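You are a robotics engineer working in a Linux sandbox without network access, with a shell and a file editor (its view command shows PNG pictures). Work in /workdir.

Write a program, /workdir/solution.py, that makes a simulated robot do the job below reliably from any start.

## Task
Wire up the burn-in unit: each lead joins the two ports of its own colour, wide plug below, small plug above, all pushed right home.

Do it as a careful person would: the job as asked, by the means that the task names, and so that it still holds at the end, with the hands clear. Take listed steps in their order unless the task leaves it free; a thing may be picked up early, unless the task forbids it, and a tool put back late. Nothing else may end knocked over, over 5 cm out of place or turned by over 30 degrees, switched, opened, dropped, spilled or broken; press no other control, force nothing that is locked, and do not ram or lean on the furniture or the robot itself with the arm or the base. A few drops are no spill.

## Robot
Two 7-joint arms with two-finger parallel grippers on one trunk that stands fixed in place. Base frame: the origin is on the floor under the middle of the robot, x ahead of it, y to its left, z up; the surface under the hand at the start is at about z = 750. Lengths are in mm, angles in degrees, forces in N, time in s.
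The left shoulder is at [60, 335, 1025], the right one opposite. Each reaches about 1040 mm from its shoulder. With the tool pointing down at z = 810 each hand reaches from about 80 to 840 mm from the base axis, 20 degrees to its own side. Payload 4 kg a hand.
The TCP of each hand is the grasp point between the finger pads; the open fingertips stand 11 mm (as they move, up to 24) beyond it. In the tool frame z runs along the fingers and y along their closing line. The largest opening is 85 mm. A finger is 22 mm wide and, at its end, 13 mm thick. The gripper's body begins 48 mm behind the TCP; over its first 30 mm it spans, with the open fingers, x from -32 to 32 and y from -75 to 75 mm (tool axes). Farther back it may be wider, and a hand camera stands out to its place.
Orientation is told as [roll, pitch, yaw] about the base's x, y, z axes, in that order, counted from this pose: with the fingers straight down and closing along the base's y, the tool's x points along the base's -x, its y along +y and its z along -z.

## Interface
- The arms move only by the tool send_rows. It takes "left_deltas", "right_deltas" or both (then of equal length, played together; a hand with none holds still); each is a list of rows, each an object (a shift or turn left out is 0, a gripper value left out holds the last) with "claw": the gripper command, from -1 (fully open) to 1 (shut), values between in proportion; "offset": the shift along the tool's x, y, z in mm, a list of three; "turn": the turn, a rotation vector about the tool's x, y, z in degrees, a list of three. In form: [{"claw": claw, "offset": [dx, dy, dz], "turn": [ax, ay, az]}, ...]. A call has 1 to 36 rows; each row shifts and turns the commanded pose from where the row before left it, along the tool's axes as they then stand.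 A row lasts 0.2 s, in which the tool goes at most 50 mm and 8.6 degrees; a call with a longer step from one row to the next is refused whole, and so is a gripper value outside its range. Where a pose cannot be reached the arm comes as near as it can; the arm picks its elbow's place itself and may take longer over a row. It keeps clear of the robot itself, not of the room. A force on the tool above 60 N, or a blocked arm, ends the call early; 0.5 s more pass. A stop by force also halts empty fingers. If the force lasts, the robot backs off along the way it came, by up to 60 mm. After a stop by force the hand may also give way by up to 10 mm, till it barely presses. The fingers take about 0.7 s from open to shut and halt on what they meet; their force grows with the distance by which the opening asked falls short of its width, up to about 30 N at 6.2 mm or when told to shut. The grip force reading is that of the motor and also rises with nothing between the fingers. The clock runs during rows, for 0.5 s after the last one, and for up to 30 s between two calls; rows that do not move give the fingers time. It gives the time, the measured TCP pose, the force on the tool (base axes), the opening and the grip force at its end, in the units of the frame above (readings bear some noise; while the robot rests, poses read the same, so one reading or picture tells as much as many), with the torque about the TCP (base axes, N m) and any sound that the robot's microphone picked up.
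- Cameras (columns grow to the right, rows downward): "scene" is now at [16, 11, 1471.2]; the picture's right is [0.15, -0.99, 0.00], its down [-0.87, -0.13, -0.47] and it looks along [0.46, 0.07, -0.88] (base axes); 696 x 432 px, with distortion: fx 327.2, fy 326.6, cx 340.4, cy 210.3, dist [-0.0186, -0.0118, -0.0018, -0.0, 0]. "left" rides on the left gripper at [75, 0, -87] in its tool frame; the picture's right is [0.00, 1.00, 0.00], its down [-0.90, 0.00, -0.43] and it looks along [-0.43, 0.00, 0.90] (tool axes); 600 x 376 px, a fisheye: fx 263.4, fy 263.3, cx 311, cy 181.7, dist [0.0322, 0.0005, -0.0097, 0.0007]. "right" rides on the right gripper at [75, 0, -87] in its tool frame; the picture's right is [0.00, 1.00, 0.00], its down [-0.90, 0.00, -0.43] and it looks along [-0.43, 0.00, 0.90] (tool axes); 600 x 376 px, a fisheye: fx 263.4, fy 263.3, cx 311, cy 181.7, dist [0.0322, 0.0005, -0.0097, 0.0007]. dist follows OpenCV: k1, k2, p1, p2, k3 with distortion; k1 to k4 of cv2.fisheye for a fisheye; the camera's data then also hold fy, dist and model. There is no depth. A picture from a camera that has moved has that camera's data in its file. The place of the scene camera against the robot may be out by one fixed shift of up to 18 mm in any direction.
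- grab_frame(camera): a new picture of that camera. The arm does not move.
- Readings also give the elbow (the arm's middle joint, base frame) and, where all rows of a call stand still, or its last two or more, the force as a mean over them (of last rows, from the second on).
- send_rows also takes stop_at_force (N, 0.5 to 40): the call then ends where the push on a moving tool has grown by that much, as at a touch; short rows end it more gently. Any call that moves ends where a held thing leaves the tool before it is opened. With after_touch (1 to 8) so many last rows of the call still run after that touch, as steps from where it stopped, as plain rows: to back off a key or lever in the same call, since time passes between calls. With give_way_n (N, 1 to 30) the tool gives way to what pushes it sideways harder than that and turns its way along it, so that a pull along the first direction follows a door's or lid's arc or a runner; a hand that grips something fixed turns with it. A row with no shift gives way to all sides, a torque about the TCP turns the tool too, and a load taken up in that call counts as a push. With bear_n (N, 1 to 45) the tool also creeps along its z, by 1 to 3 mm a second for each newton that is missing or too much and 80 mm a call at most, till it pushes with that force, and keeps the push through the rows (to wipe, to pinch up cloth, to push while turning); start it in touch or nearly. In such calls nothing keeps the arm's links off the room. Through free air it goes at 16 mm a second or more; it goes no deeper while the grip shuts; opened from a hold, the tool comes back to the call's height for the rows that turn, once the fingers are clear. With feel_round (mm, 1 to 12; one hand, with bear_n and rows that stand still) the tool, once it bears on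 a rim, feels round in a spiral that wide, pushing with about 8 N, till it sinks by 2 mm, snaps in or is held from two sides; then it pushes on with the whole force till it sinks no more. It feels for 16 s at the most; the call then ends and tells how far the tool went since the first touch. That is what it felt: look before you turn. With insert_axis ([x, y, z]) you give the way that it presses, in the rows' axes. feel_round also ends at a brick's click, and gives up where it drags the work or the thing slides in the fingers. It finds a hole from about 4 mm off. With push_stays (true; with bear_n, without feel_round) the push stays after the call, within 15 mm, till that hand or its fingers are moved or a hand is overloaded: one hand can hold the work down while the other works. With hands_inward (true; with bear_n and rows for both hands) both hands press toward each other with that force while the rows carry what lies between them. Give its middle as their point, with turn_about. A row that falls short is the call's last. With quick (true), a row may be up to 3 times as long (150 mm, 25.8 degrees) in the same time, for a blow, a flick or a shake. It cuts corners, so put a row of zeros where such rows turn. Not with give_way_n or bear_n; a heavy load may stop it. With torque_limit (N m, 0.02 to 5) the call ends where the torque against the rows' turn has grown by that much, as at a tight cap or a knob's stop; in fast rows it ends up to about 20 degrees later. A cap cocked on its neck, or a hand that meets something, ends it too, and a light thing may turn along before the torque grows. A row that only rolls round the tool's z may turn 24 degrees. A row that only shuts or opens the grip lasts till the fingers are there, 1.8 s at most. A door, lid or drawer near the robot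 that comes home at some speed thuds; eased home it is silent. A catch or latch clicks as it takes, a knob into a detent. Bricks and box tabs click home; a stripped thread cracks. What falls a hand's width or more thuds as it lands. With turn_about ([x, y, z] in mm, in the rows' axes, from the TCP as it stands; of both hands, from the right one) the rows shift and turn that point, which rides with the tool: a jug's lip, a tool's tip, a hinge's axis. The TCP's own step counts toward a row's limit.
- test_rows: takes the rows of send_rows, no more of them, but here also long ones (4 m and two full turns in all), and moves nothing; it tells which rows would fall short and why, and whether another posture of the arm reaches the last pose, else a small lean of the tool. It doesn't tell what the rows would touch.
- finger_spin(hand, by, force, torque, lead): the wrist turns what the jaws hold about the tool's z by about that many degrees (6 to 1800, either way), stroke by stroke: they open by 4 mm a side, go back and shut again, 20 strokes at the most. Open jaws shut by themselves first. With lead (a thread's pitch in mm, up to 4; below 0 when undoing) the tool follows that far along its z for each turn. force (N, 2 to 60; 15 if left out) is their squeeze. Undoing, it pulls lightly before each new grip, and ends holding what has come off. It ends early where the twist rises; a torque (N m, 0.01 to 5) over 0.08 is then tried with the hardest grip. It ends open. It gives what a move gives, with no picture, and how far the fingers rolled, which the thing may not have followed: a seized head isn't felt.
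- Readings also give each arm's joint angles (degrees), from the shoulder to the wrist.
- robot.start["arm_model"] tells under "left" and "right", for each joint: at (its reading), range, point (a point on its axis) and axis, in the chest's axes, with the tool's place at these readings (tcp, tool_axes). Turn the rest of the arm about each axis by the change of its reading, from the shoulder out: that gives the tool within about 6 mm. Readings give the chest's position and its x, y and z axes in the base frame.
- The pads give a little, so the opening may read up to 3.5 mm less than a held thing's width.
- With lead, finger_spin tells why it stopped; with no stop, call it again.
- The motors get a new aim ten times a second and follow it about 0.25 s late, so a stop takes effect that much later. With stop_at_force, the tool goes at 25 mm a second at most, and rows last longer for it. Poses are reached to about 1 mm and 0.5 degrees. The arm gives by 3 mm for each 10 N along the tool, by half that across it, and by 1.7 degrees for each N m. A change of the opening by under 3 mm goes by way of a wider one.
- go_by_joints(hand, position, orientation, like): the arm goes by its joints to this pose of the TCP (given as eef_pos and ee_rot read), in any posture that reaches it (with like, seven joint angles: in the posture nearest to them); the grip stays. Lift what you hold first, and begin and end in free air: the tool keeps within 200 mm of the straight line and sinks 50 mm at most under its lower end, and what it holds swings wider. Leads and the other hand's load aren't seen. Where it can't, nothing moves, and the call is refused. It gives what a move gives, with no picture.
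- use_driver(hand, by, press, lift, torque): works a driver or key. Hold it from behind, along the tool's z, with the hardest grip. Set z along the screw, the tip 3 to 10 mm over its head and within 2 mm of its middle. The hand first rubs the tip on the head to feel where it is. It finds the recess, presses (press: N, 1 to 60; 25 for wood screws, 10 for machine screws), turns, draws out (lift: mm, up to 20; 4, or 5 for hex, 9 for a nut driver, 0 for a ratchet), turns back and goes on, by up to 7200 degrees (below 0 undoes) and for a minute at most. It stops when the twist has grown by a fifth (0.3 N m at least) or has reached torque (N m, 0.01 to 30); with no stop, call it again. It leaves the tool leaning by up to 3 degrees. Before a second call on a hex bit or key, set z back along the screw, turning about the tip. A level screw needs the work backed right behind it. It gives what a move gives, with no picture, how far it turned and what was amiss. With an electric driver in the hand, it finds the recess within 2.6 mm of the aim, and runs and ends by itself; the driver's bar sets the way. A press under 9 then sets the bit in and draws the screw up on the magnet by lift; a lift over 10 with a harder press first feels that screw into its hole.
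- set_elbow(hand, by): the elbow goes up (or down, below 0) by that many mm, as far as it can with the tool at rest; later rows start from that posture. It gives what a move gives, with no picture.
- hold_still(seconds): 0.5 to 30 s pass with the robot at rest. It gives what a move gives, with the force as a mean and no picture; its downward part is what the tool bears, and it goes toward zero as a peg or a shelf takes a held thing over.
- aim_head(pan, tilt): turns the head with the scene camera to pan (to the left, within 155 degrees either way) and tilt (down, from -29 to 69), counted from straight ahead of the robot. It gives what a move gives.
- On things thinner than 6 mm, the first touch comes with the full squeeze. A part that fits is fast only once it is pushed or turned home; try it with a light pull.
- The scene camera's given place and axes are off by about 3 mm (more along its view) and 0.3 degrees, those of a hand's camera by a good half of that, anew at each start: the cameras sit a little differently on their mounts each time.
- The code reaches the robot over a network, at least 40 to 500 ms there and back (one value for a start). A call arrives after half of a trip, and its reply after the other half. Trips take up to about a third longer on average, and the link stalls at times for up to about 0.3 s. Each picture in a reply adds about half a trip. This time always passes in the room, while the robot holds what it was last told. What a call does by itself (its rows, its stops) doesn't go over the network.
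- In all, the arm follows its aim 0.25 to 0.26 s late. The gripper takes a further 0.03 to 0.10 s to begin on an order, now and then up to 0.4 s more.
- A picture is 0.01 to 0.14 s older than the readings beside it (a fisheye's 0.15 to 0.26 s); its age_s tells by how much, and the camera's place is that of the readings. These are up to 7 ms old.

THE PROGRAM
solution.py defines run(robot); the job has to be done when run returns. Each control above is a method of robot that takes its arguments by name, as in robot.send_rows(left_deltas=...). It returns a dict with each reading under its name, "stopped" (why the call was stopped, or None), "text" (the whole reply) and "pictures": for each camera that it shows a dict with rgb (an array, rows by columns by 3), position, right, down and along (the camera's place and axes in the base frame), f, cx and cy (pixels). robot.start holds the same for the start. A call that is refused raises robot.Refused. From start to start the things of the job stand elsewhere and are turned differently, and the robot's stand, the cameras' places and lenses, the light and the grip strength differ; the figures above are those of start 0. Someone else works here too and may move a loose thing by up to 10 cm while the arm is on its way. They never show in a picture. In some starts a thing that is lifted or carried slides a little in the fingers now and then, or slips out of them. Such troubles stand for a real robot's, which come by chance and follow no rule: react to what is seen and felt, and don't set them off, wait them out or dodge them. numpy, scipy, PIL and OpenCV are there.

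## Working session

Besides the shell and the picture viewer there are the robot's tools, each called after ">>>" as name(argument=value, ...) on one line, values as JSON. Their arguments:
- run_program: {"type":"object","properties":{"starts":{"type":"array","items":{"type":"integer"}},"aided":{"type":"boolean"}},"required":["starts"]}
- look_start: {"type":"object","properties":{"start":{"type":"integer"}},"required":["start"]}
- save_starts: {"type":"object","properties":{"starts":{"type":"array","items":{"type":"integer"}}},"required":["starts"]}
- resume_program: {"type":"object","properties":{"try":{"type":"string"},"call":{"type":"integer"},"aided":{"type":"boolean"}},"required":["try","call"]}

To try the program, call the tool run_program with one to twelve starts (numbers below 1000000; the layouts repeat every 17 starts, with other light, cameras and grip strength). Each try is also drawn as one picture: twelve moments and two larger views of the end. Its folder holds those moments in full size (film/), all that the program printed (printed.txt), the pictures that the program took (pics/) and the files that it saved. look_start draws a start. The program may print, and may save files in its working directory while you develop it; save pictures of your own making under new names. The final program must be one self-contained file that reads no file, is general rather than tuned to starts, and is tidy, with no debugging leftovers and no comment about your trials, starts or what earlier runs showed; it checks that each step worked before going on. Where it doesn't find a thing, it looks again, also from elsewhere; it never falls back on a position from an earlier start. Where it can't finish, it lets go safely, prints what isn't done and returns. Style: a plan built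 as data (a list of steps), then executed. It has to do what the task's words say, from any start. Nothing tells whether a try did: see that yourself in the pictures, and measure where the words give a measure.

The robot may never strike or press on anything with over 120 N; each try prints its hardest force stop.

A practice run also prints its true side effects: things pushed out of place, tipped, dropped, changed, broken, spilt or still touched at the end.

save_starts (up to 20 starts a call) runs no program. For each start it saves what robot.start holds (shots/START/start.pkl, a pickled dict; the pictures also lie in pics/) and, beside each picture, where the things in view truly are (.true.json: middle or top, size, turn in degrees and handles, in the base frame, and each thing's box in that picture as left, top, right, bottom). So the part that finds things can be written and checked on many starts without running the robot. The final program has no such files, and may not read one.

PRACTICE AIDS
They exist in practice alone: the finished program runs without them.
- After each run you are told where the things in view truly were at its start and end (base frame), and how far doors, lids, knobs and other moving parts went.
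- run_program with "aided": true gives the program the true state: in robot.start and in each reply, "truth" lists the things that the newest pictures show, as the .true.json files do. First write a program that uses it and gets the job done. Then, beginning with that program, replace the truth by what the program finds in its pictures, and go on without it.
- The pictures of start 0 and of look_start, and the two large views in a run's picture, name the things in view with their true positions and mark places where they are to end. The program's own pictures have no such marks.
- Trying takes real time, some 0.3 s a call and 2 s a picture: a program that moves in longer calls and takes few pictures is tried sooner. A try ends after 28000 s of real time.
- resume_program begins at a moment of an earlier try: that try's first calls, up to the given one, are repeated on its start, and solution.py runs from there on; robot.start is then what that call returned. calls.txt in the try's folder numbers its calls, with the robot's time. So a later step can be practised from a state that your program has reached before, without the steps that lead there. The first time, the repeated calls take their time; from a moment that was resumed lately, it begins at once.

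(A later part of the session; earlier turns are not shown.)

```bash
cd /workdir; cat dev/p1_head.py dev/p6_job.py
```

```text
"""Wire up the burn-in unit: every lead into the two ports of its colour.

The unit is found with the head camera and measured with the hand cameras. The
plan is a list of steps, one for each plug. A step finds its plug, works out a
grip that keeps clear of the other cables, pushes the plug home and checks it.
Lengths are in mm, angles in degrees and forces in N, in the base frame.
"""
from collections import Counter
from dataclasses import dataclass, field
from functools import cached_property
from itertools import product

import cv2
import numpy as np
from scipy.ndimage import map_coordinates, maximum_filter, median_filter
from scipy.optimize import least_squares, linear_sum_assignment
from scipy.spatial.transform import Rotation
from scipy.special import expit

TABLE_Z = 750.0
MAT = np.array([72.0, 157.0, 138.0])
COLOURS = {
    "red": (182, 58, 55), "orange": (232, 133, 50), "yellow": (238, 215, 60),
    "green": (85, 185, 88), "blue": (78, 118, 210), "purple": (150, 92, 195),
    "white": (228, 228, 224), "black": (52, 53, 55),
}
HUES = {  # middle, half range, least saturation
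    "red": (358, 14, 0.42), "orange": (26, 12, 0.5), "yellow": (54, 14, 0.5),
    "green": (118, 22, 0.38), "blue": (222, 18, 0.42), "purple": (277, 25, 0.33),
}
NAMES = list(COLOURS)
BARE, OTHER = 8, 9

# The unit, in its own frame: x into it, y to the left, z up from the table.
PORT_Y = 245.0 - 70.0 * np.arange(8)
PORT_XZ = {"wide": (0.0, 32.0), "small": (55.0, 92.0)}
LABEL_HALF = (21.0, 15.0)
UNIT_HALF_WIDTH = 292.0
UNIT_TIERS = ((0.0, 58.0), (55.0, 118.0))
AREA_Y = (-418.0, 400.0)  # the part of the bench that the leads lie on
PORTS = np.array([[x, y, z] for x, z in PORT_XZ.values() for y in PORT_Y])

# The plugs, as length, width and height.
BODY = {"wide": np.array([24.0, 16.0, 8.0]), "small": np.array([21.0, 12.3, 6.5])}
SHELL = {"wide": np.array([9.0, 12.0, 4.5]), "small": np.array([7.0, 8.3, 2.5])}
RELIEF_LENGTH = 10.0
CABLE, CABLE_LENGTH = 3.2, 355.0  # its thickness, and its length from body to body

TOOL_DOWN = np.diag([-1.0, 1.0, -1.0])
UP = np.array([0.0, 0.0, 1.0])


# ---------------------------------------------------------------- geometry

def turn(yaw=0.0, pitch=0.0, roll=0.0):
    return Rotation.from_euler("xyz", [roll, pitch, yaw], degrees=True).as_matrix()


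def tool_pose(yaw=0.0, pitch=0.0, roll=0.0):
    return turn(yaw, pitch, roll) @ TOOL_DOWN


def wrap(angle):
    return (angle + 180.0) % 360.0 - 180.0


def heading(vector):
    return float(np.degrees(np.arctan2(vector[1], vector[0])))


def tool_yaw(axes):
    return heading(-axes[:, 0])


def at_height(point, height):
    return np.array([point[0], point[1], TABLE_Z + height])


def grid(*axes):
    return np.stack(np.meshgrid(*axes, indexing="ij"), -1)


class View:
    """A picture with its camera; the fix corrects how the camera sits on its mount."""

    def __init__(self, picture, fix=np.zeros(6)):
        self.picture = picture
        self.rgb = picture["rgb"]
        axes = np.stack([picture["right"], picture["down"], picture["along"]], 1)
        self.centre = picture["position"] + axes @ fix[:3]
        self.axes = axes @ Rotation.from_rotvec(fix[3:], degrees=True).as_matrix()

    def project(self, points):
        x, y, z = np.moveaxis((points - self.centre) @ self.axes, -1, 0)
        lens, k = self.picture, self.picture["dist"]
        if lens["model"] == "fisheye":
            r = np.maximum(np.hypot(x, y), 1e-9)
            t = np.arctan2(r, z)
            t2 = t * t
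            scale = t * (1 + t2 * (k[0] + t2 * (k[1] + t2 * (k[2] + t2 * k[3])))) / r
            a, b = x * scale, y * scale
        else:
            x, y = x / np.maximum(z, 1.0), y / np.maximum(z, 1.0)
            r2 = np.minimum(x * x + y * y, 3.0)
            scale = 1 + r2 * (k[0] + r2 * (k[1] + r2 * k[4]))
            a = x * scale + 2 * k[2] * x * y + k[3] * (r2 + 2 * x * x)
            b = y * scale + k[2] * (r2 + 2 * y * y) + 2 * k[3] * x * y
        return np.stack([lens["f"] * a + lens["cx"], lens["fy"] * b + lens["cy"]], -1)

    def sample(self, image, points, outside=0.0):
        """The values of an image where the points show in this view."""
        uv = self.project(points).astype(np.float32)
        flat = uv.reshape(-1, 2)
        padded = np.resize(flat, (-(-len(flat) // 1000), 1000, 2))
        values = cv2.remap(image.astype(np.float32), padded, None, cv2.INTER_LINEAR,
                           borderMode=cv2.BORDER_CONSTANT, borderValue=(outside,) * 4)
        return values.reshape(-1, *image.shape[2:])[:len(flat)].reshape(uv.shape[:-1] + image.shape[2:])

    @cached_property
    def balanced(self):
        """The picture with its light and colour cast taken out by way of the mat."""
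        image = self.rgb.astype(np.float32)
        hue, saturation, value = cv2.split(cv2.cvtColor(image / 255, cv2.COLOR_RGB2HSV))
        mat = (np.abs(hue - 168) < 20) & (saturation > 0.35) & (value > 0.2)
        if mat.sum() < 500:
            return image
        gain = MAT / np.median(image[mat], 0)
        return image * (gain[1] * (gain / gain[1]) ** [0.6, 1.0, 1.0]).astype(np.float32)

    @cached_property
    def classes(self):
        """For each pixel the index of its lead colour, or BARE for the mat, or OTHER."""
        smooth = cv2.GaussianBlur(self.balanced, (0, 0), 0.5)
        hue, saturation, value = cv2.split(cv2.cvtColor(smooth / 255, cv2.COLOR_RGB2HSV))
        classes = np.full(hue.shape, OTHER, np.uint8)
        classes[(np.abs(hue - 167) < 19) & (saturation > 0.36)] = BARE
        classes[(saturation < 0.22) & (value > 0.58)] = NAMES.index("white")
        classes[(saturation < 0.36) & (value < 0.36)] = NAMES.index("black")
        for name, (middle, half, least) in HUES.items():
            classes[(np.abs(wrap(hue - middle)) < half) & (saturation > least) & (value > 0.18)] = NAMES.index(name)
        return classes

    @cached_property
    def ink(self):
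        """How each pixel differs from the background around it."""
        smooth = cv2.GaussianBlur(self.balanced, (0, 0), 0.6)
        return smooth - cv2.medianBlur(smooth.clip(0, 255).astype(np.uint8), 35)

    @cached_property
    def strands(self):
        """For each lead colour the share that it has in each pixel; this finds thin cables too."""
        rows, columns = np.nonzero((np.linalg.norm(self.ink, axis=2) > 14) & self.open_sight)
        ink = self.ink[rows, columns]
        behind = cv2.GaussianBlur(self.balanced, (0, 0), 0.6)[rows, columns] - ink
        shades = np.array([0.55, 0.7, 0.85, 1.0, 1.12], np.float32)[:, None]
        full = (np.array(list(COLOURS.values()), np.float32)[:, None] * shades)[:, :, None] - behind
        share = ((full * ink).sum(-1) / ((full * full).sum(-1) + 1)).clip(0, 1)
        miss = np.linalg.norm(ink - share[..., None] * full, axis=-1) + 6 * np.abs(shades - 0.85)
        colour, shade = np.divmod(miss.reshape(-1, len(ink)).argmin(0), len(shades))
        strands = np.zeros((len(NAMES), *self.rgb.shape[:2]), np.float32)
        strands[colour, rows, columns] = share[colour, shade, np.arange(len(ink))]
        return strands

    @cached_property
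    def open_sight(self):
        """The pixels that neither the lens's rim nor the open fingers cover."""
        rows, columns = np.indices(self.rgb.shape[:2])
        rows, columns = rows - self.picture["cy"], columns - self.picture["cx"]
        between = (np.abs(columns) < 72) & (rows < 130)
        return (np.hypot(rows, columns) < 270) & ((rows < 24) | between)


# ---------------------------------------------------------------- the unit

@dataclass
class Unit:
    origin: np.ndarray
    yaw: float
    slots: dict = field(default_factory=dict)

    def point(self, local):
        return self.origin + np.asarray(local, float) @ turn(self.yaw).T

    def local(self, point):
        return (point - self.origin) @ turn(self.yaw)

    @property
    def inward(self):
        return turn(self.yaw)[:, 0]

    def port(self, colour, kind):
        x, z = PORT_XZ[kind]
        return self.point([x, PORT_Y[self.slots[colour, kind]], z])


def find_unit(view, near=None):
    """The pose at which two rows of eight labels stand out best from a plain face."""
    step, low = 2.0, np.array([150.0, -800.0])
    plane = grid(np.arange(low[0], 1000, step), np.arange(low[1], 800, step))
    maps = []
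    for _, z in PORT_XZ.values():
        points = np.dstack([plane, np.full(plane.shape[:2], TABLE_Z + z)])
        colour = np.log(cv2.blur(view.sample(view.rgb, points), (7, 3)) + 25.0)
        maps.append(colour - 0.7 * colour.mean(-1, keepdims=True))

    def scores(poses):
        cos, sin = np.cos(np.radians(poses[:, 2])), np.sin(np.radians(poses[:, 2]))

        def colour_at(tier, x, y):
            at = np.stack([poses[:, 0] + cos * x - sin * y, poses[:, 1] + sin * x + cos * y])
            i, j = np.rint((at - low[:, None]) / step).astype(int)
            return maps[tier][i.clip(0, plane.shape[0] - 1), j.clip(0, plane.shape[1] - 1)]

        total = np.zeros(len(poses))
        for k, (x, y, _) in enumerate(PORTS):
            left, right, face, beyond = (colour_at(k // 8, x, y + dy) for dy in (11, -11, 32, -36))
            contrast = np.minimum(np.linalg.norm(left - face, axis=1), np.linalg.norm(right - face, axis=1))
            total += np.minimum(contrast, 0.6) - 0.7 * (np.ptp(face, axis=1) + np.ptp(beyond, axis=1))
        return total / len(PORTS)

    if near is None:
        poses = grid(np.arange(350, 800, 6.0), np.arange(-300, 300, 8.0), np.arange(-30, 30.1, 1.5))
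    else:
        poses = [*near.origin[:2], near.yaw] + grid(np.arange(-27, 28, 3.0), np.arange(-28, 29, 4.0), np.arange(-2, 2.1))
    poses = poses.reshape(-1, 3)
    best = poses[scores(poses).argmax()]
    poses = best + grid(np.arange(-8, 8.1), np.arange(-10, 10.1), np.arange(-2, 2.1, 0.25)).reshape(-1, 3)
    score = scores(poses)
    if score.max() < (0.12 if near is None else 0.03):
        return None
    x, y, yaw = poses[score > score.max() - 0.02].mean(0)
    return Unit(np.array([x, y, TABLE_Z]), yaw)


def find_label(view, unit, port, reach):
    """The pixel of a label's middle, found from its four edges, or None if it is hidden."""
    step = 0.5
    ys = np.arange(-LABEL_HALF[0] - reach - 2, LABEL_HALF[0] + reach + 2.1, step)
    zs = np.arange(-LABEL_HALF[1] - reach - 2, LABEL_HALF[1] + reach + 2.1, step)
    points = unit.point(port + grid([0.0], ys, zs)[0])
    uv = view.project(points)
    size = np.linalg.norm(uv[0, 0] - uv[0, -1]) / np.ptp(zs), np.linalg.norm(uv[0, 0] - uv[-1, 0]) / np.ptp(ys)
    if min(size) < 0.45 or (np.abs(uv - [300, 188]) > [250, 186]).any():
        return None
    patch = cv2.GaussianBlur(view.sample(view.rgb, points), (0, 0), 1.0)
    half = [int(h / step) for h in LABEL_HALF]
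    across = np.linalg.norm(cv2.blur(np.gradient(patch, axis=0), (2 * half[1] - 11, 1)), axis=2)
    upward = np.linalg.norm(cv2.blur(np.gradient(patch, axis=1), (1, 2 * half[0] - 11)), axis=2)
    i, j = slice(half[0], -half[0]), slice(half[1], -half[1])
    edges = np.stack([across[2 * half[0]:, j], across[:-2 * half[0], j],
                      upward[i, 2 * half[1]:], upward[i, :-2 * half[1]]])
    score = np.sqrt(edges).sum(0)
    a, b = np.unravel_index(score.argmax(), score.shape)
    if not (0 < a < score.shape[0] - 1 and 0 < b < score.shape[1] - 1):
        return None
    if edges[:, a, b].min() < max(2.0, 0.3 * edges[:, a, b].max()):
        return None
    da = 0.5 * (score[a + 1, b] - score[a - 1, b]) / (2 * score[a, b] - score[a + 1, b] - score[a - 1, b])
    db = 0.5 * (score[a, b + 1] - score[a, b - 1]) / (2 * score[a, b] - score[a, b + 1] - score[a, b - 1])
    shift = [0.0, ys[a + half[0]] + da * step, zs[b + half[1]] + db * step]
    return view.project(unit.point(port + shift))


# ---------------------------------------------------------------- the job

ATTEMPTS, SECOND_PLUG_ATTEMPTS, DRAGS, ROUNDS = 12, 6, 3, 3
LOOK_HEIGHT, CARRY_HEIGHT, HANG_HEIGHT = 135.0, 120.0, 410.0
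CLOSE_VIEWS = ((45.0, 38.0, LOOK_HEIGHT), (45.0, -38.0, LOOK_HEIGHT), (-15.0, 0.0, LOOK_HEIGHT))
WIDE_VIEWS = ((80.0, 38.0, 185.0), (80.0, -38.0, 185.0), (20.0, 0.0, 185.0))
LOOPS_X, WAITING_X = -140.0, -168.0  # how far out the plugged leads hang, and where the others wait
BRINK_X = -250.0  # a lead with its plugs farther out may slide off the bench
LANES = np.linspace(-305.0, 325.0, 8)
STATIONS = (-335.0, -205.0, -75.0, 55.0, 185.0, 315.0)
CHECK_STATIONS = (-210.0, -70.0, 70.0, 210.0)
HANG_TWIST, TIP_OVER = -20.0, 35.0
RELEASE_HEIGHT = TIP_BEYOND_TCP + 2.5
SKIM = 12.0  # fingers raised by this much clear what lies on the table
TAUT, SNAG, TOUCH, PUSH, PULL = 3.5, 5.0, 6.0, 22.0, 25.0


def other_kind(kind):
    return next(other for other in BODY if other != kind)


@dataclass
class Sighting:
    """A plug as a hand has seen it, with what lies around it and the run of its cable."""
    plug: Plug
    chart: Chart
    cable: np.ndarray

    def grips(self):
        return body_grips(self.chart, self.plug, self.cable) + cable_grips(self.chart, self.plug, self.cable)


@dataclass
class Move:
    """A hand, its grip on a lead, and the poses that it then takes the lead through."""
    cost: float
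    hand: Hand
    grip: Grip
    route: list
    spot: np.ndarray = None  # where this leaves a plug lying
    ending: str = "put down"  # or "stretch" or "plug in"


class Job:
    """What is known of the scene, and the steps that the plan is made of."""

    def __init__(self, robot):
        self.robot = robot
        self.hands = [Hand(robot, "left"), Hand(robot, "right")]
        self.unit = None
        self.views = {}  # the view from each station, as long as nothing has been moved
        self.whereabouts = {}  # about where along the unit each lead's loose plugs lie
        self.row = []  # the colours of the leads from right to left
        self.drags = Counter()
        self.tried = {colour: [] for colour in NAMES}  # where a lead has been gripped and laid
        self.seated = set()
        self.checked = set()
        self.pressed = set()
        self.awkward = set()  # plugs that turned in the fingers when last gripped

    def hand_over(self, point, hand=None):
        """Bring a hand high over the point, and the other away: the one on that side, unless another is named."""
        hand = hand or self.hands[int(point[1] < 0)]
        for other in self.hands:
            if other is not hand:
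                other.park()
        if hand.parked or np.linalg.norm((hand.position - point)[:2]) > 330.0 or abs(tool_yaw(hand.axes)) > 60.0:
            hand.travel(at_height(point, 230.0), self.unit.yaw)
        return hand

    def look(self, hand, place, offsets):
        """Views from these offsets of a place in the unit's frame."""
        return [hand.look_from(self.unit.point([place[0] + dx, place[1] + dy, z]), tool_pose(self.unit.yaw))
                for dx, dy, z in offsets]

    def home(self, colour, kind):
        """The plug as it sits when it is right home."""
< truncated lines 341-570 >
... is then over the plug."""
        tests = 0
        for move in sorted(moves, key=lambda move: move.cost + 0.15 * move.hand.parked):
            hand, grip = move.hand, move.grip
            poses = [(at_height(grip.landing, LOOK_HEIGHT), grip.axes), (grip.position, grip.axes), *move.route]
            poses += self.plugging_route(plug) * (move.ending == "plug in")
            if move.cost < most and tests < 25 and all(hand.spans(*pose) for pose in poses):
                tests += 1
                if self.hand_over(grip.landing, hand).can_reach(*poses):
                    return move
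        return None

    # -- handling a lead

    def take_hold(self, plug, move):
        """Come down on the grip and shut the fingers; None, with the hand empty and clear, if it did not take."""
        hand, grip = move.hand, move.grip
        self.tried[plug.colour].append(grip.landing)
        self.forget_sights()
        hover = grip.landing + SKIM * UP
        hand.move((at_height(hover, max(LOOK_HEIGHT, hover[2] - TABLE_Z + 40.0)), grip.axes), opening=grip.opening, rest=2)
        if self.seated:
            hand.move((hover, grip.axes), step=5.0, stop_at_force=TOUCH)
        else:
            hand.move((hover + 10.0 * UP, grip.axes), step=20.0)
        if not hand.stopped:
            hand.settle(hover, grip.axes)
            hand.move((grip.landing, grip.axes), step=3.0, stop_at_force=TOUCH)
        if np.linalg.norm(hand.position - grip.landing) < 3.5:
            hand.move((grip.position, grip.axes), step=4.0, stop_at_force=SNAG)
        if np.linalg.norm(hand.position - grip.position) < 3.5:
            hand.set_opening(0.0)
            if 0.5 < hand.width < BODY[plug.kind][1] + 5.0:
                return Hold(plug, grip, hand.position, hand.axes)
        self.let_go(hand, grip.opening)
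        return None

    def carry(self, hand, *poses):
        """Move what the hand holds; once there are plugged leads, stop where it snags on one."""
        if self.seated:
            return hand.move(*poses, step=5.0, stop_at_force=SNAG)
        return hand.move(*poses, step=12.0)

    def let_go(self, hand, opening):
        hand.set_opening(opening)
        hand.shift(-25.0 * hand.axes[:, 2], step=12.0)
        hand.rise(TABLE_Z + LOOK_HEIGHT, step=20.0)

    def put_down(self, hand, hold):
        """Lower what the hand holds till it is on the table or on something, and let go; tip over a plug on edge."""
        position, axes = hand.aim
        if hold.edgewise(hand.width) and TIP_OVER:
            tipping = Rotation.from_rotvec(TIP_OVER * hold.forward(axes), degrees=True).as_matrix()
            tips = position + TIP_BEYOND_TCP * axes[:, 2]
            tipped = at_height(tips + tipping @ (position - tips), RELEASE_HEIGHT + 15.0), tipping @ axes
            if hand.spans(*tipped) and hand.can_reach(tipped):
                self.carry(hand, tipped)
        if hand.width > 0.4:
            height = RELEASE_HEIGHT + 11.0 * np.linalg.norm(hand.aim[1][:2, 2])
            hand.move((at_height(hand.aim[0], height), hand.aim[1]), step=4.0, stop_at_force=TOUCH)
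        self.let_go(hand, hold.grip.opening)

    def stretch(self, hand, hold):
        """Pull the cable taut against its plug in the port, far more gently than would draw that out."""
        forward = hold.forward(hand.aim[1])
        hand.shift(50.0 * forward, step=2.0, stop_at_force=TAUT)
        hand.shift(-15.0 * forward, step=5.0)

    def put_back(self, hand, hold):
        """Take what the hand still holds back to where it lay, but not right before the unit."""
        x, y, _ = self.unit.local(hold.position)
        place = self.unit.point([min(x, -75.0), y, min(hand.position[2] - TABLE_Z, CARRY_HEIGHT)])
        if hand.width > 0.4:
            self.carry(hand, (place, hold.axes))
        self.put_down(hand, hold)

    def side_step(self, colour, kind):
        """The way round a cable that hangs from the port above."""
        slot = self.unit.slots[colour, kind]
        taken = [self.unit.slots[key] for key in self.seated if key[1] == "small"]
        if kind == "small" or slot not in taken:
            return np.zeros(3)
        side = max((1, -1), key=lambda side: (slot - side not in taken, side * PORT_Y[slot]))
        return 35.0 * side * turn(self.unit.yaw)[:, 1]

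    def push_home(self, hand, hold):
        """Carry the plug over the other leads to its port and push it in; else take it back out."""
        plug, inward = hold.plug, self.unit.inward
        axes = tool_pose(self.unit.yaw, hold.lean)
        mouth = self.unit.port(plug.colour, plug.kind) - axes @ hold.tip
        entry = mouth - 14.0 * inward + self.side_step(plug.colour, plug.kind)
        height = CARRY_HEIGHT + hold.tip[2]
        if not (hold.firm(hand.width) and self.carry(hand, (at_height(entry, height), axes))):
            return False
        hand.sounds = ""
        way_in = (entry, axes), (mouth - 6.0 * inward, axes)
        if any(hold.firm(hand.width) and self.carry(hand, *way_in) for _ in range(2)):
            hand.settle(mouth - 6.0 * inward, axes)
            if hold.firm(hand.width):
                hand.move((mouth + 34.0 * inward, axes), step=2.0, stop_at_force=PUSH)
            if "snap" not in hand.sounds and hold.firm(hand.width):
                hand.send([{}, {}], bear_n=PUSH, feel_round=5.0, insert_axis=(inward @ hand.axes).tolist())
            if "snap" in hand.sounds:
                return True
            hand.shift(-20.0 * inward, step=5.0)
        self.carry(hand, (at_height(hand.position, height), axes))
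        return False

    def follow(self, hold, move):
        """Take the lead along the route, and at its end push the plug home or put the lead down."""
        hand, plug = move.hand, hold.plug
        if move.ending == "plug in" and not hold.firm(hand.width):
            self.awkward.add((plug.colour, plug.kind))
            return self.put_down(hand, hold)
        drawn = hand.position - 10.0 * hold.forward(hand.axes) + 4.0 * UP, hand.axes
        if not self.carry(hand, drawn, *move.route):
            return self.put_back(hand, hold)
        if move.spot is not None:
            self.awkward.difference_update(product([plug.colour], BODY))
            self.tried[plug.colour].append(move.spot)
            self.whereabouts[plug.colour] = self.unit.local(move.spot)[1]
        if move.ending == "stretch":
            self.stretch(hand, hold)
        if move.ending != "plug in":
            self.put_down(hand, hold)
        elif self.push_home(hand, hold):
            self.let_go(hand, BODY[plug.kind][1] + 10.0)
            self.seated.add((plug.colour, plug.kind))
            self.pressed.discard((plug.colour, plug.kind))
        else:
            self.put_back(hand, hold)

    def make(self, plug, move):
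        hold = self.take_hold(plug, move)
        if hold is not None:
            self.follow(hold, move)

    def plug_first(self, colour):
        """Lift a loose lead clear of the others and plug one end in, or at least lay it out afresh."""
        self.survey()
        choices = []
        for kind in BODY:
            sighting = self.find_plug(colour, kind)
            if sighting is not None:
                move = self.choose(sighting.plug, self.lifting_moves(sighting.plug, self.usable(colour, sighting.grips())))
                choices += [(sighting.plug, move)] * (move is not None)
            if choices and choices[0][1].cost < 1.5:
                break
        if choices:
            self.make(*min(choices, key=lambda choice: choice[1].cost))
        return bool(choices)

    def plug_second(self, colour, kind):
        """Plug in the other end of a half plugged lead, or at least take it to a better place."""
        sighting = self.find_plug(colour, kind)
        if sighting is None:
            return False
        plug, grips = sighting.plug, self.usable(colour, sighting.grips())
        direct = [Move(grip.cost, hand, grip, [(at_height(grip.position, CARRY_HEIGHT + 21.0), grip.axes)], None, "plug in")
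                  for grip in grips if grip.for_plugging and (colour, kind) not in self.awkward for hand in self.hands]
        move = self.choose(plug, direct, 1.7) or self.choose(plug, self.stretching_moves(plug, grips), 4.0)
        if move is not None:
            self.make(plug, move)
        return move is not None

    def seated_grip(self, home, out=0.0):
        """The grip on a plug that sits in its port, standing out by so much."""
        position = home.point([-8.0 - out, 0.0, 0.0]) + (TIP_BEYOND_TCP - 4.0) * UP
        return Grip(position, position, tool_pose(self.unit.yaw), BODY[home.kind][1] + 14.0, 8.0, self.unit.yaw, 0.0, True)

    def grip_seated(self, hand, home, grip):
        self.forget_sights()
        position, axes = grip.position, grip.axes
        hand.move((at_height(position, 165.0), axes), opening=grip.opening, rest=2)
        if hand.move((position + SKIM * UP, axes), step=5.0, stop_at_force=TOUCH):
            hand.settle(position + SKIM * UP, axes)
            if hand.move((position, axes), step=3.0, stop_at_force=TOUCH):
                hand.set_opening(0.0)
                return Hold(home, grip, position, axes)
        self.let_go(hand, grip.opening)
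        return None

    def unplug(self, colour, kind):
        """Pull out the one plug of a lead that is in, to draw the other from where it lies and lay it anew."""
        home = self.home(colour, kind)
        drawn, aside = self.seated_grip(home, 22.0), self.seated_grip(home, 22.0)
        aside.position += self.side_step(colour, kind)
        move = self.choose(home, self.lifting_moves(home, [aside]))
        hold = move and self.grip_seated(move.hand, home, self.seated_grip(home))
        if not hold:
            return False
        self.seated.discard((colour, kind))
        move.hand.move((drawn.position, drawn.axes), step=3.0, stop_at_force=PULL)
        self.carry(move.hand, (aside.position, aside.axes))
        self.follow(hold, move)
        return True

    # -- the steps of the plan

    def room_to_drag(self, plug):
        """How far back a lead may be dragged before a neighbour that it takes along is at the brink."""
        y = self.unit.local(plug.point([-70.0, 0.0, 0.0]))[1]
        station = min(STATIONS, key=lambda station: abs(station - y))
        places = [self.unit.local(other.centre) for colour in NAMES if colour != plug.colour and self.loose(colour)
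                  for other in self.plugs_at(station, colour, 190.0)[:3] if other.score > 0.5]
        return min((x - BRINK_X for x, other_y, _ in places if abs(other_y - y) < 100.0), default=np.inf)

    def draw_back(self, colour):
        """Drag a lead by its cable into its lane, out of the way of where the plugged leads will hang."""
        if len(self.loose(colour)) < 2 or self.drags[colour] >= DRAGS:
            return
        lane, guess = LANES[self.row.index(colour)], next(self.guesses(colour), None)
        if guess is None:
            return
        x, y, _ = self.unit.local(guess.centre)
        if x < LOOPS_X and (self.drags[colour] or self.seated or abs(y - lane) < 35.0):
            return
        goal_x = max(WAITING_X, x - self.room_to_drag(guess))
        if goal_x > max(x - 25.0, WAITING_X):
            return
        self.drags[colour] += 1
        sighting = self.find_plug(colour)
        if sighting is not None:
            spot = self.unit.point([goal_x, lane + (20.0 if sighting.plug.kind == "wide" else -20.0), 0.0])
            move = self.choose(sighting.plug, self.drag_moves(sighting, spot))
            if move is not None:
                self.make(sighting.plug, move)

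    def connect(self, colour):
        """Plug both ends of a lead in; where the second end will not come right, begin anew."""
        tries = 0
        for _ in range(ATTEMPTS):
            loose = self.loose(colour)
            if len(loose) == 1 and tries < SECOND_PLUG_ATTEMPTS and self.plug_second(colour, loose[0]):
                tries += 1
            elif len(loose) == 1 and self.unplug(colour, other_kind(loose[0])) or len(loose) == 2 and self.plug_first(colour):
                tries = 0
            else:
                return

    def press_again(self, hand, home, out):
        """Take a plug that has worked loose in its port and push it home."""
        hold = self.grip_seated(hand, home, self.seated_grip(home, out))
        if hold:
            hand.shift((out + 12.0) * self.unit.inward, step=2.0, stop_at_force=PUSH)
            self.let_go(hand, hold.grip.opening)
            self.pressed.add((home.colour, home.kind))
        hand.rise(TABLE_Z + 165.0, step=20.0)

    def check_ports(self, station):
        """Look from above at the ports near a station: press home what stands out, and note what is missing."""
        keys = [key for key, slot in self.unit.slots.items() if abs(PORT_Y[slot] - station) < 70.0]
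        if self.checked.issuperset(self.seated.intersection(keys)):
            return
        hand = self.hand_over(self.unit.point([-60.0, station, 0.0]))
        for last in (False, False, True):
            hand.rise(TABLE_Z + 160.0)
            views = self.look(hand, (65.0, station), [(0.0, -35.0, 160.0), (0.0, 35.0, 160.0)])
            seats = {key: measure_seat(views, self.home(*key)) for key in keys}
            seats = {key: out for key, out in seats.items() if out < 7.0}
            self.seated = self.seated.difference(keys).union(seats)
            loose = [key for key, out in seats.items() if out > (2.6 if key in self.pressed else 1.4)]
            self.checked.update(set(seats).difference(loose))
            if last or not loose:
                return
            for key in loose:
                self.press_again(hand, self.home(*key), seats[key])


def build_plan(job):
    """The steps, each a method of the job with its arguments; a step with nothing left to do does nothing."""
    outside_in = job.row[:4] + job.row[:3:-1]
    order = job.order_leads()
    plan = [(job.draw_back, colour) for colour in outside_in]
    for i, colour in enumerate(order):
        plan += [(job.survey,)] + [(job.draw_back, later) for later in order[i + 1:]] + [(job.connect, colour)]
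    checking = [(job.check_ports, station) for station in CHECK_STATIONS]
    return plan + checking + (ROUNDS - 1) * ([(job.connect, colour) for colour in order] + checking) + checking


def run(robot):
    job = Job(robot)
    if not (job.spot_unit() and job.survey_unit()):
        print("Not done: the unit was not found, so no lead is plugged in.")
        return
    job.survey_leads()
    for action, *arguments in build_plan(job):
        action(*arguments)
    for hand in job.hands:
        hand.park()
    missing = [f"{colour} {kind}" for colour in NAMES for kind in BODY if (colour, kind) not in job.checked]
    print("Not done: these plugs are not right home: " + ", ".join(missing) if missing else "All leads are plugged in.")
```

```bash
cd /workdir; sed -n 72,315p dev/p6_job.py
```

```text
    def look(self, hand, place, offsets):
        """Views from these offsets of a place in the unit's frame."""
        return [hand.look_from(self.unit.point([place[0] + dx, place[1] + dy, z]), tool_pose(self.unit.yaw))
                for dx, dy, z in offsets]

    def home(self, colour, kind):
        """The plug as it sits when it is right home."""
        centre = self.unit.port(colour, kind) - (BODY[kind][0] / 2 - 1.0) * self.unit.inward
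        return Plug(colour, kind, centre, turn(self.unit.yaw))

    def loose(self, colour):
        return [kind for kind in BODY if (colour, kind) not in self.seated]

    # -- getting to know the scene

    def spot_unit(self):
        for hand in self.hands:
            hand.park()
        for pan, tilt in ((0, 58), (0, 48), (15, 55), (-15, 55)):
            self.robot.aim_head(pan=pan, tilt=tilt)
            self.robot.hold_still(seconds=0.5)
            self.unit = find_unit(View(self.robot.grab_frame(camera="scene")["pictures"]["scene"]))
            if self.unit is not None:
                return True
        return False

    def survey_unit(self):
        stations = [(-10, 160, 185, 0, -25), (-20, 190, 170, 50, -20), (-20, 110, 170, -50, -20),
                    (-45, 90, 105, 0, -25), (-45, 210, 105, 0, -25), (-70, 140, 110, 0, 0)]
        albums = [[], []]
        for back in (0.0, 25.0, -15.0):
            for hand, album in zip(self.hands, albums):
                self.hand_over(self.unit.point([-90.0, 170.0 * hand.side, 0.0]), hand)
                album[:0] = [hand.look_from(self.unit.point([x - back, y * hand.side, z]),
                                            tool_pose(self.unit.yaw + yaw * hand.side, pitch)).picture
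                             for x, y, z, yaw, pitch in stations]
            rough = [find_unit(View(album[0]), self.unit) or self.unit for album in albums]
            fit = measure_unit(albums, Unit(np.mean([u.origin for u in rough], 0), np.mean([u.yaw for u in rough])))
            if fit is not None:
                self.unit, (self.hands[0].fix, self.hands[1].fix) = fit
                self.unit.slots = read_port_colours([View(picture, hand.fix) for hand, album in zip(self.hands, albums)
                                                     for picture in album], self.unit)
                return True
        return False

    def view_from(self, station):
        if station not in self.views:
            hand = self.hand_over(self.unit.point([-135.0, station, 0.0]))
            self.views[station], = self.look(hand, (-135.0, station), [(0.0, 0.0, 225.0)])
        return self.views[station]

    def survey(self):
        """The views from all stations along the bench."""
        return [self.view_from(station) for station in (STATIONS if self.hands[0].parked else STATIONS[::-1])]

    @cached_property
    def floor(self):
        return Floor(self.survey(), self.unit)

    def forget_sights(self):
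        self.views.clear()
        self.checked.clear()
        vars(self).pop("floor", None)

    def survey_leads(self):
        """Note where the leads lie, and in which order."""
        self.survey()
        tails = {}
        for colour in NAMES:
            plugs = [plug for station in STATIONS for plug in self.plugs_at(station, colour, 80.0)]
            plug = max(plugs, key=lambda plug: plug.score, default=self.home(colour, "wide"))
            self.whereabouts[colour] = self.unit.local(plug.centre)[1]
            tails[colour] = self.unit.local(plug.point([-70.0, 0.0, 0.0]))[1]
        self.row = sorted(NAMES, key=tails.get)

    def order_leads(self):
        """From right to left, but such that few wide plugs have to go in under a cable from the port above."""
        slots, order = self.unit.slots, []
        while len(order) < len(NAMES):
            waiting = [colour for colour in NAMES if colour not in order]
            above = [colour for colour in waiting if order and slots[colour, "small"] == slots[order[-1], "wide"]]
            order.append(max(above or waiting, key=lambda colour: slots[colour, "wide"]))
        return order

    # -- finding a plug

    def spot(self, views, colour, xs, ys, heights):
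        """Rough poses of loose plugs on the mat, leaving out the unit and the plugs that sit in it."""
        place = grid(np.arange(*xs, 2.0), np.arange(*ys, 2.0), [0.0])[:, :, 0]
        area, view = self.unit.point(place), views[-1]
        x, y, _ = np.moveaxis(place, -1, 0)
        allowed = ((x < -6.0) | (np.abs(y) > UNIT_HALF_WIDTH + 16.0)) & (y > AREA_Y[0] - 8.0) & (y < AREA_Y[1])
        mat = whole_mat(view.sample((view.classes == BARE) | ~view.open_sight, area, 1.0) > 0.5)
        allowed &= cv2.erode(mat.astype(np.uint8), np.ones((5, 5))) > 0
        homes = [self.home(*key).centre for key in self.seated if key[0] == colour]
        for home in homes * (len(views) == 1):
            allowed &= np.linalg.norm(view.project(area + heights[0] * UP) - view.project(home), axis=2) > 12.0
        return [plug for plug in spot_plugs(views, colour, area, allowed, heights)
                if plug.kind in self.loose(colour) and all(np.linalg.norm(plug.centre - home) > 15.0 for home in homes)]

    def plugs_at(self, station, colour, reach=130.0):
        """What looks like a plug of the colour from a station, best first."""
        return self.spot([self.view_from(station)], colour, (-300, 100), (station - reach, station + reach), [5])

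    def guesses(self, colour, kind=None):
        """Where a loose plug of the colour may lie: the likely ones from station to station, then the others."""
        doubtful = []
        for station in sorted(STATIONS, key=lambda y: abs(y - self.whereabouts[colour])):
            plugs = self.plugs_at(station, colour)
            likely = [plug for plug in plugs if plug.score > max(0.45, 0.7 * plugs[0].score)]
            doubtful += plugs
            yield from sorted(likely, key=lambda plug: plug.kind != kind if kind else -plug.centre @ self.unit.inward)
        yield from sorted(doubtful, key=lambda plug: -plug.score)[:8]

    def examine(self, hand, guess, offsets):
        """Three views of a place, and the plugs of the guess's colour that they show there."""
        x, y, _ = self.unit.local(guess.centre)
        middle = guess.point([-85.0, 0.0, 0.0]) if offsets is WIDE_VIEWS else guess.centre
        views = self.look(hand, self.unit.local(middle), offsets)
        guesses = self.spot(views, guess.colour, (x - 60, x + 60), (y - 70, y + 70), [5, 12, 20, 30, 42])
        plugs = []
        while guesses and len(plugs) < 3:
            first = guesses[0]
            same = [g for g in guesses if np.linalg.norm(g.centre - first.centre) < 16.0]
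            guesses = [g for g in guesses if np.linalg.norm(g.centre - first.centre) >= 16.0]
            plugs.append(fit_plug([g for g in same if g.score > first.score - 0.25][:4], views))
        return views, [lay_flat(plug) for plug in plugs if plug is not None and plug.score > 0.4]

    def find_plug(self, colour, kind=None):
        """A close look at one plug of a lead or, with no kind named, a wider one at its foremost plug."""
        examined = []
        for guess in self.guesses(colour, kind):
            if any(np.linalg.norm(guess.centre - point) < 35.0 for point in examined):
                continue
            examined.append(guess.centre)
            goal = self.unit.port(colour, kind) if kind else guess.centre
            hand = max(self.hands, key=lambda hand: (hand.spans(at_height(guess.centre, LOOK_HEIGHT)),
                                                     hand.spans(at_height(goal, LOOK_HEIGHT)),
                                                     hand.side * (guess.centre[1] + goal[1])))
            views, plugs = self.examine(self.hand_over(guess.centre, hand), guess, CLOSE_VIEWS if kind else WIDE_VIEWS)
            plugs = sorted((plug for plug in plugs if kind in (None, plug.kind)), key=lambda plug: -plug.score)
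            if plugs:
                plug = plugs[0] if kind else max(plugs[:2], key=lambda plug: plug.centre @ self.unit.inward)
                self.whereabouts[colour] = self.unit.local(plug.centre)[1]
                chart = Chart(views, self.unit, plug.point([-40.0, 0.0, 0.0]), 150.0)
                return Sighting(plug, chart, chart.trace(plug, 70.0 if kind else 160.0))
        return None

    # -- planning a move

    def repeats(self, colour, point, within):
        return sum(np.linalg.norm((point - earlier)[:2]) < within for earlier in self.tried[colour])

    def usable(self, colour, grips):
        """Of the grips that keep clear of the unit, the cheapest for each place on the lead and turn of the hand."""
        grips = grips + [grip.leaning(angle) for grip in grips for angle in (-24.0, 24.0)
                         if grip.landing is grip.position and not all(hand.spans(grip.position) for hand in self.hands)]
        for grip in grips:
            grip.cost += 0.5 * self.repeats(colour, grip.landing, 6.0) + 0.3 * (abs(tool_yaw(grip.axes)) > 100.0)
        ways = {}
        for grip in sorted(grips, key=lambda grip: grip.cost):
            way = grip.behind, tuple(np.round(grip.axes[:, 0], 1))
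            if way not in ways and is_clear(grip, self.unit, self.seated):
                ways[way] = grip
        return list(ways.values())

    def best_lays(self, hand, colour, kind, anchored=False, near=None):
        """A few good ways to lay a lead out, so that its plug of this kind can be plugged in from where it rests."""
        anchor = self.home(colour, other_kind(kind)).point([-20.0, 0.0, 0.0]) if anchored else None
        spots, headings, costs = self.floor.lays(colour, anchor, taut=near is not None)
        port = at_height(self.home(colour, kind).centre, CARRY_HEIGHT + 21.0)
        onward = [other.spans(spots + 21.0 * UP, margin=30.0) & other.spans(spots + LOOK_HEIGHT * UP, margin=25.0)
                  & other.spans(port) for other in self.hands]
        height = HANG_HEIGHT if near is None else 21.0
        costs = costs + 1.5 * ~np.any(onward, 0) + 0.2 * ~hand.spans(spots + height * UP)
        if near is not None:
            costs += np.linalg.norm(spots - near, axis=1) / 400.0
        lays = []
        for i in np.argsort(costs):
            lay = Lay(spots[i], headings[i], costs[i] + 0.3 * self.repeats(colour, spots[i], 40.0))
            if (all(np.linalg.norm(lay.spot - other.spot) > 50.0 for other in lays)
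                    and hand.spans(*hand.eased(lay.point(-10.0, height), TOOL_DOWN))):
                lays.append(lay)
            if len(lays) == 4:
                break
        return lays

    def plugging_route(self, plug):
        """The poses over and at the port, to see whether a hand gets there."""
        port = self.home(plug.colour, plug.kind).centre + 21.0 * UP
        return [(at_height(port, CARRY_HEIGHT + 21.0), tool_pose(self.unit.yaw)), (port, tool_pose(self.unit.yaw))]

    def drag_moves(self, sighting, spot):
        """Ways to drag a lead over the table by its cable till the plug lies on the spot, pointing at the unit."""
        plug, moves = sighting.plug, []
        for grip in self.usable(plug.colour, sighting.grips()):
            swing = self.unit.yaw - heading(plug.point([40.0, 0.0, 0.0]) - grip.position)
            height = max(grip.position[2] - TABLE_Z, RELEASE_HEIGHT + SKIM)
            goal = at_height(spot + turn(swing) @ (grip.position - plug.centre), height), grip.facing(grip.forward + swing)
            cost = grip.cost + abs(grip.behind - 140.0) / 70.0 + 0.3 * (abs(tool_yaw(goal[1])) > 100.0)
            moves += [Move(cost, hand, grip, [(at_height(grip.position, height), grip.axes), hand.eased(*goal)], spot)
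                      for hand in self.hands]
        return moves

    def lifting_moves(self, plug, grips):
        """Ways to lift a loose lead clear of the others and lay it out, to plug this end in or to put it down."""
        moves, wide = [], plug.kind == "wide"
        for hand, plugging in product(self.hands, (False, True)):
            lays = self.best_lays(hand, plug.colour, other_kind(plug.kind) if plugging else "wide", plugging)
            for grip, lay in product(grips, lays):
                if not plugging or grip.for_plugging and (plug.colour, plug.kind) not in self.awkward:
                    axes = grip.facing(lay.heading)
                    hanging = grip.facing(lay.heading + (HANG_TWIST if wide else -HANG_TWIST))
                    route = [(at_height(grip.position, HANG_HEIGHT), grip.facing(grip.forward)),
                             (lay.point(-10.0, HANG_HEIGHT, 10.0), hanging), (lay.point(322.0, CARRY_HEIGHT + 21.0), axes)]
                    route += [] if plugging else [(lay.point(370.0, RELEASE_HEIGHT + SKIM), axes)]
                    cost = grip.cost + 0.7 * lay.cost
                    cost += (0.0 if wide else 1.0) if plugging else 2.0 + max(grip.behind, 0.0) / 150.0
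                    route = [hand.eased(*pose) for pose in route]
                    moves.append(Move(cost, hand, grip, route, lay.spot, "plug in" if plugging else "put down"))
        return moves

    def stretching_moves(self, plug, grips):
        """Ways to pull a half plugged lead straight, so that its loose plug comes to lie flat and in the clear."""
        moves = []
        for hand in self.hands:
            for grip, lay in product(grips, self.best_lays(hand, plug.colour, plug.kind, True, plug.centre)):
                axes, far = grip.facing(lay.heading + 180.0), np.linalg.norm(lay.spot - plug.centre) > 120.0
                height = grip.position[2] - TABLE_Z + (90.0 if far else 25.0)
                route = [(at_height(grip.position, height), grip.axes), (lay.point(grip.behind + 20.0, height), axes),
                         (lay.point(grip.behind, RELEASE_HEIGHT + 20.0), axes)]
                cost = grip.cost + 0.7 * lay.cost + max(grip.behind, 0.0) / 100.0
                moves.append(Move(cost, hand, grip, [hand.eased(*pose) for pose in route], lay.spot, "stretch"))
        return moves

    def choose(self, plug, moves, most=np.inf):
        """The cheapest move that its hand can make; that hand is then over the plug."""
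        tests = 0
        for move in sorted(moves, key=lambda move: move.cost + 0.15 * move.hand.parked):
            hand, grip = move.hand, move.grip
            poses = [(at_height(grip.landing, LOOK_HEIGHT), grip.axes), (grip.position, grip.axes), *move.route]
            poses += self.plugging_route(plug) * (move.ending == "plug in")
            if move.cost < most and tests < 25 and all(hand.spans(*pose) for pose in poses):
```

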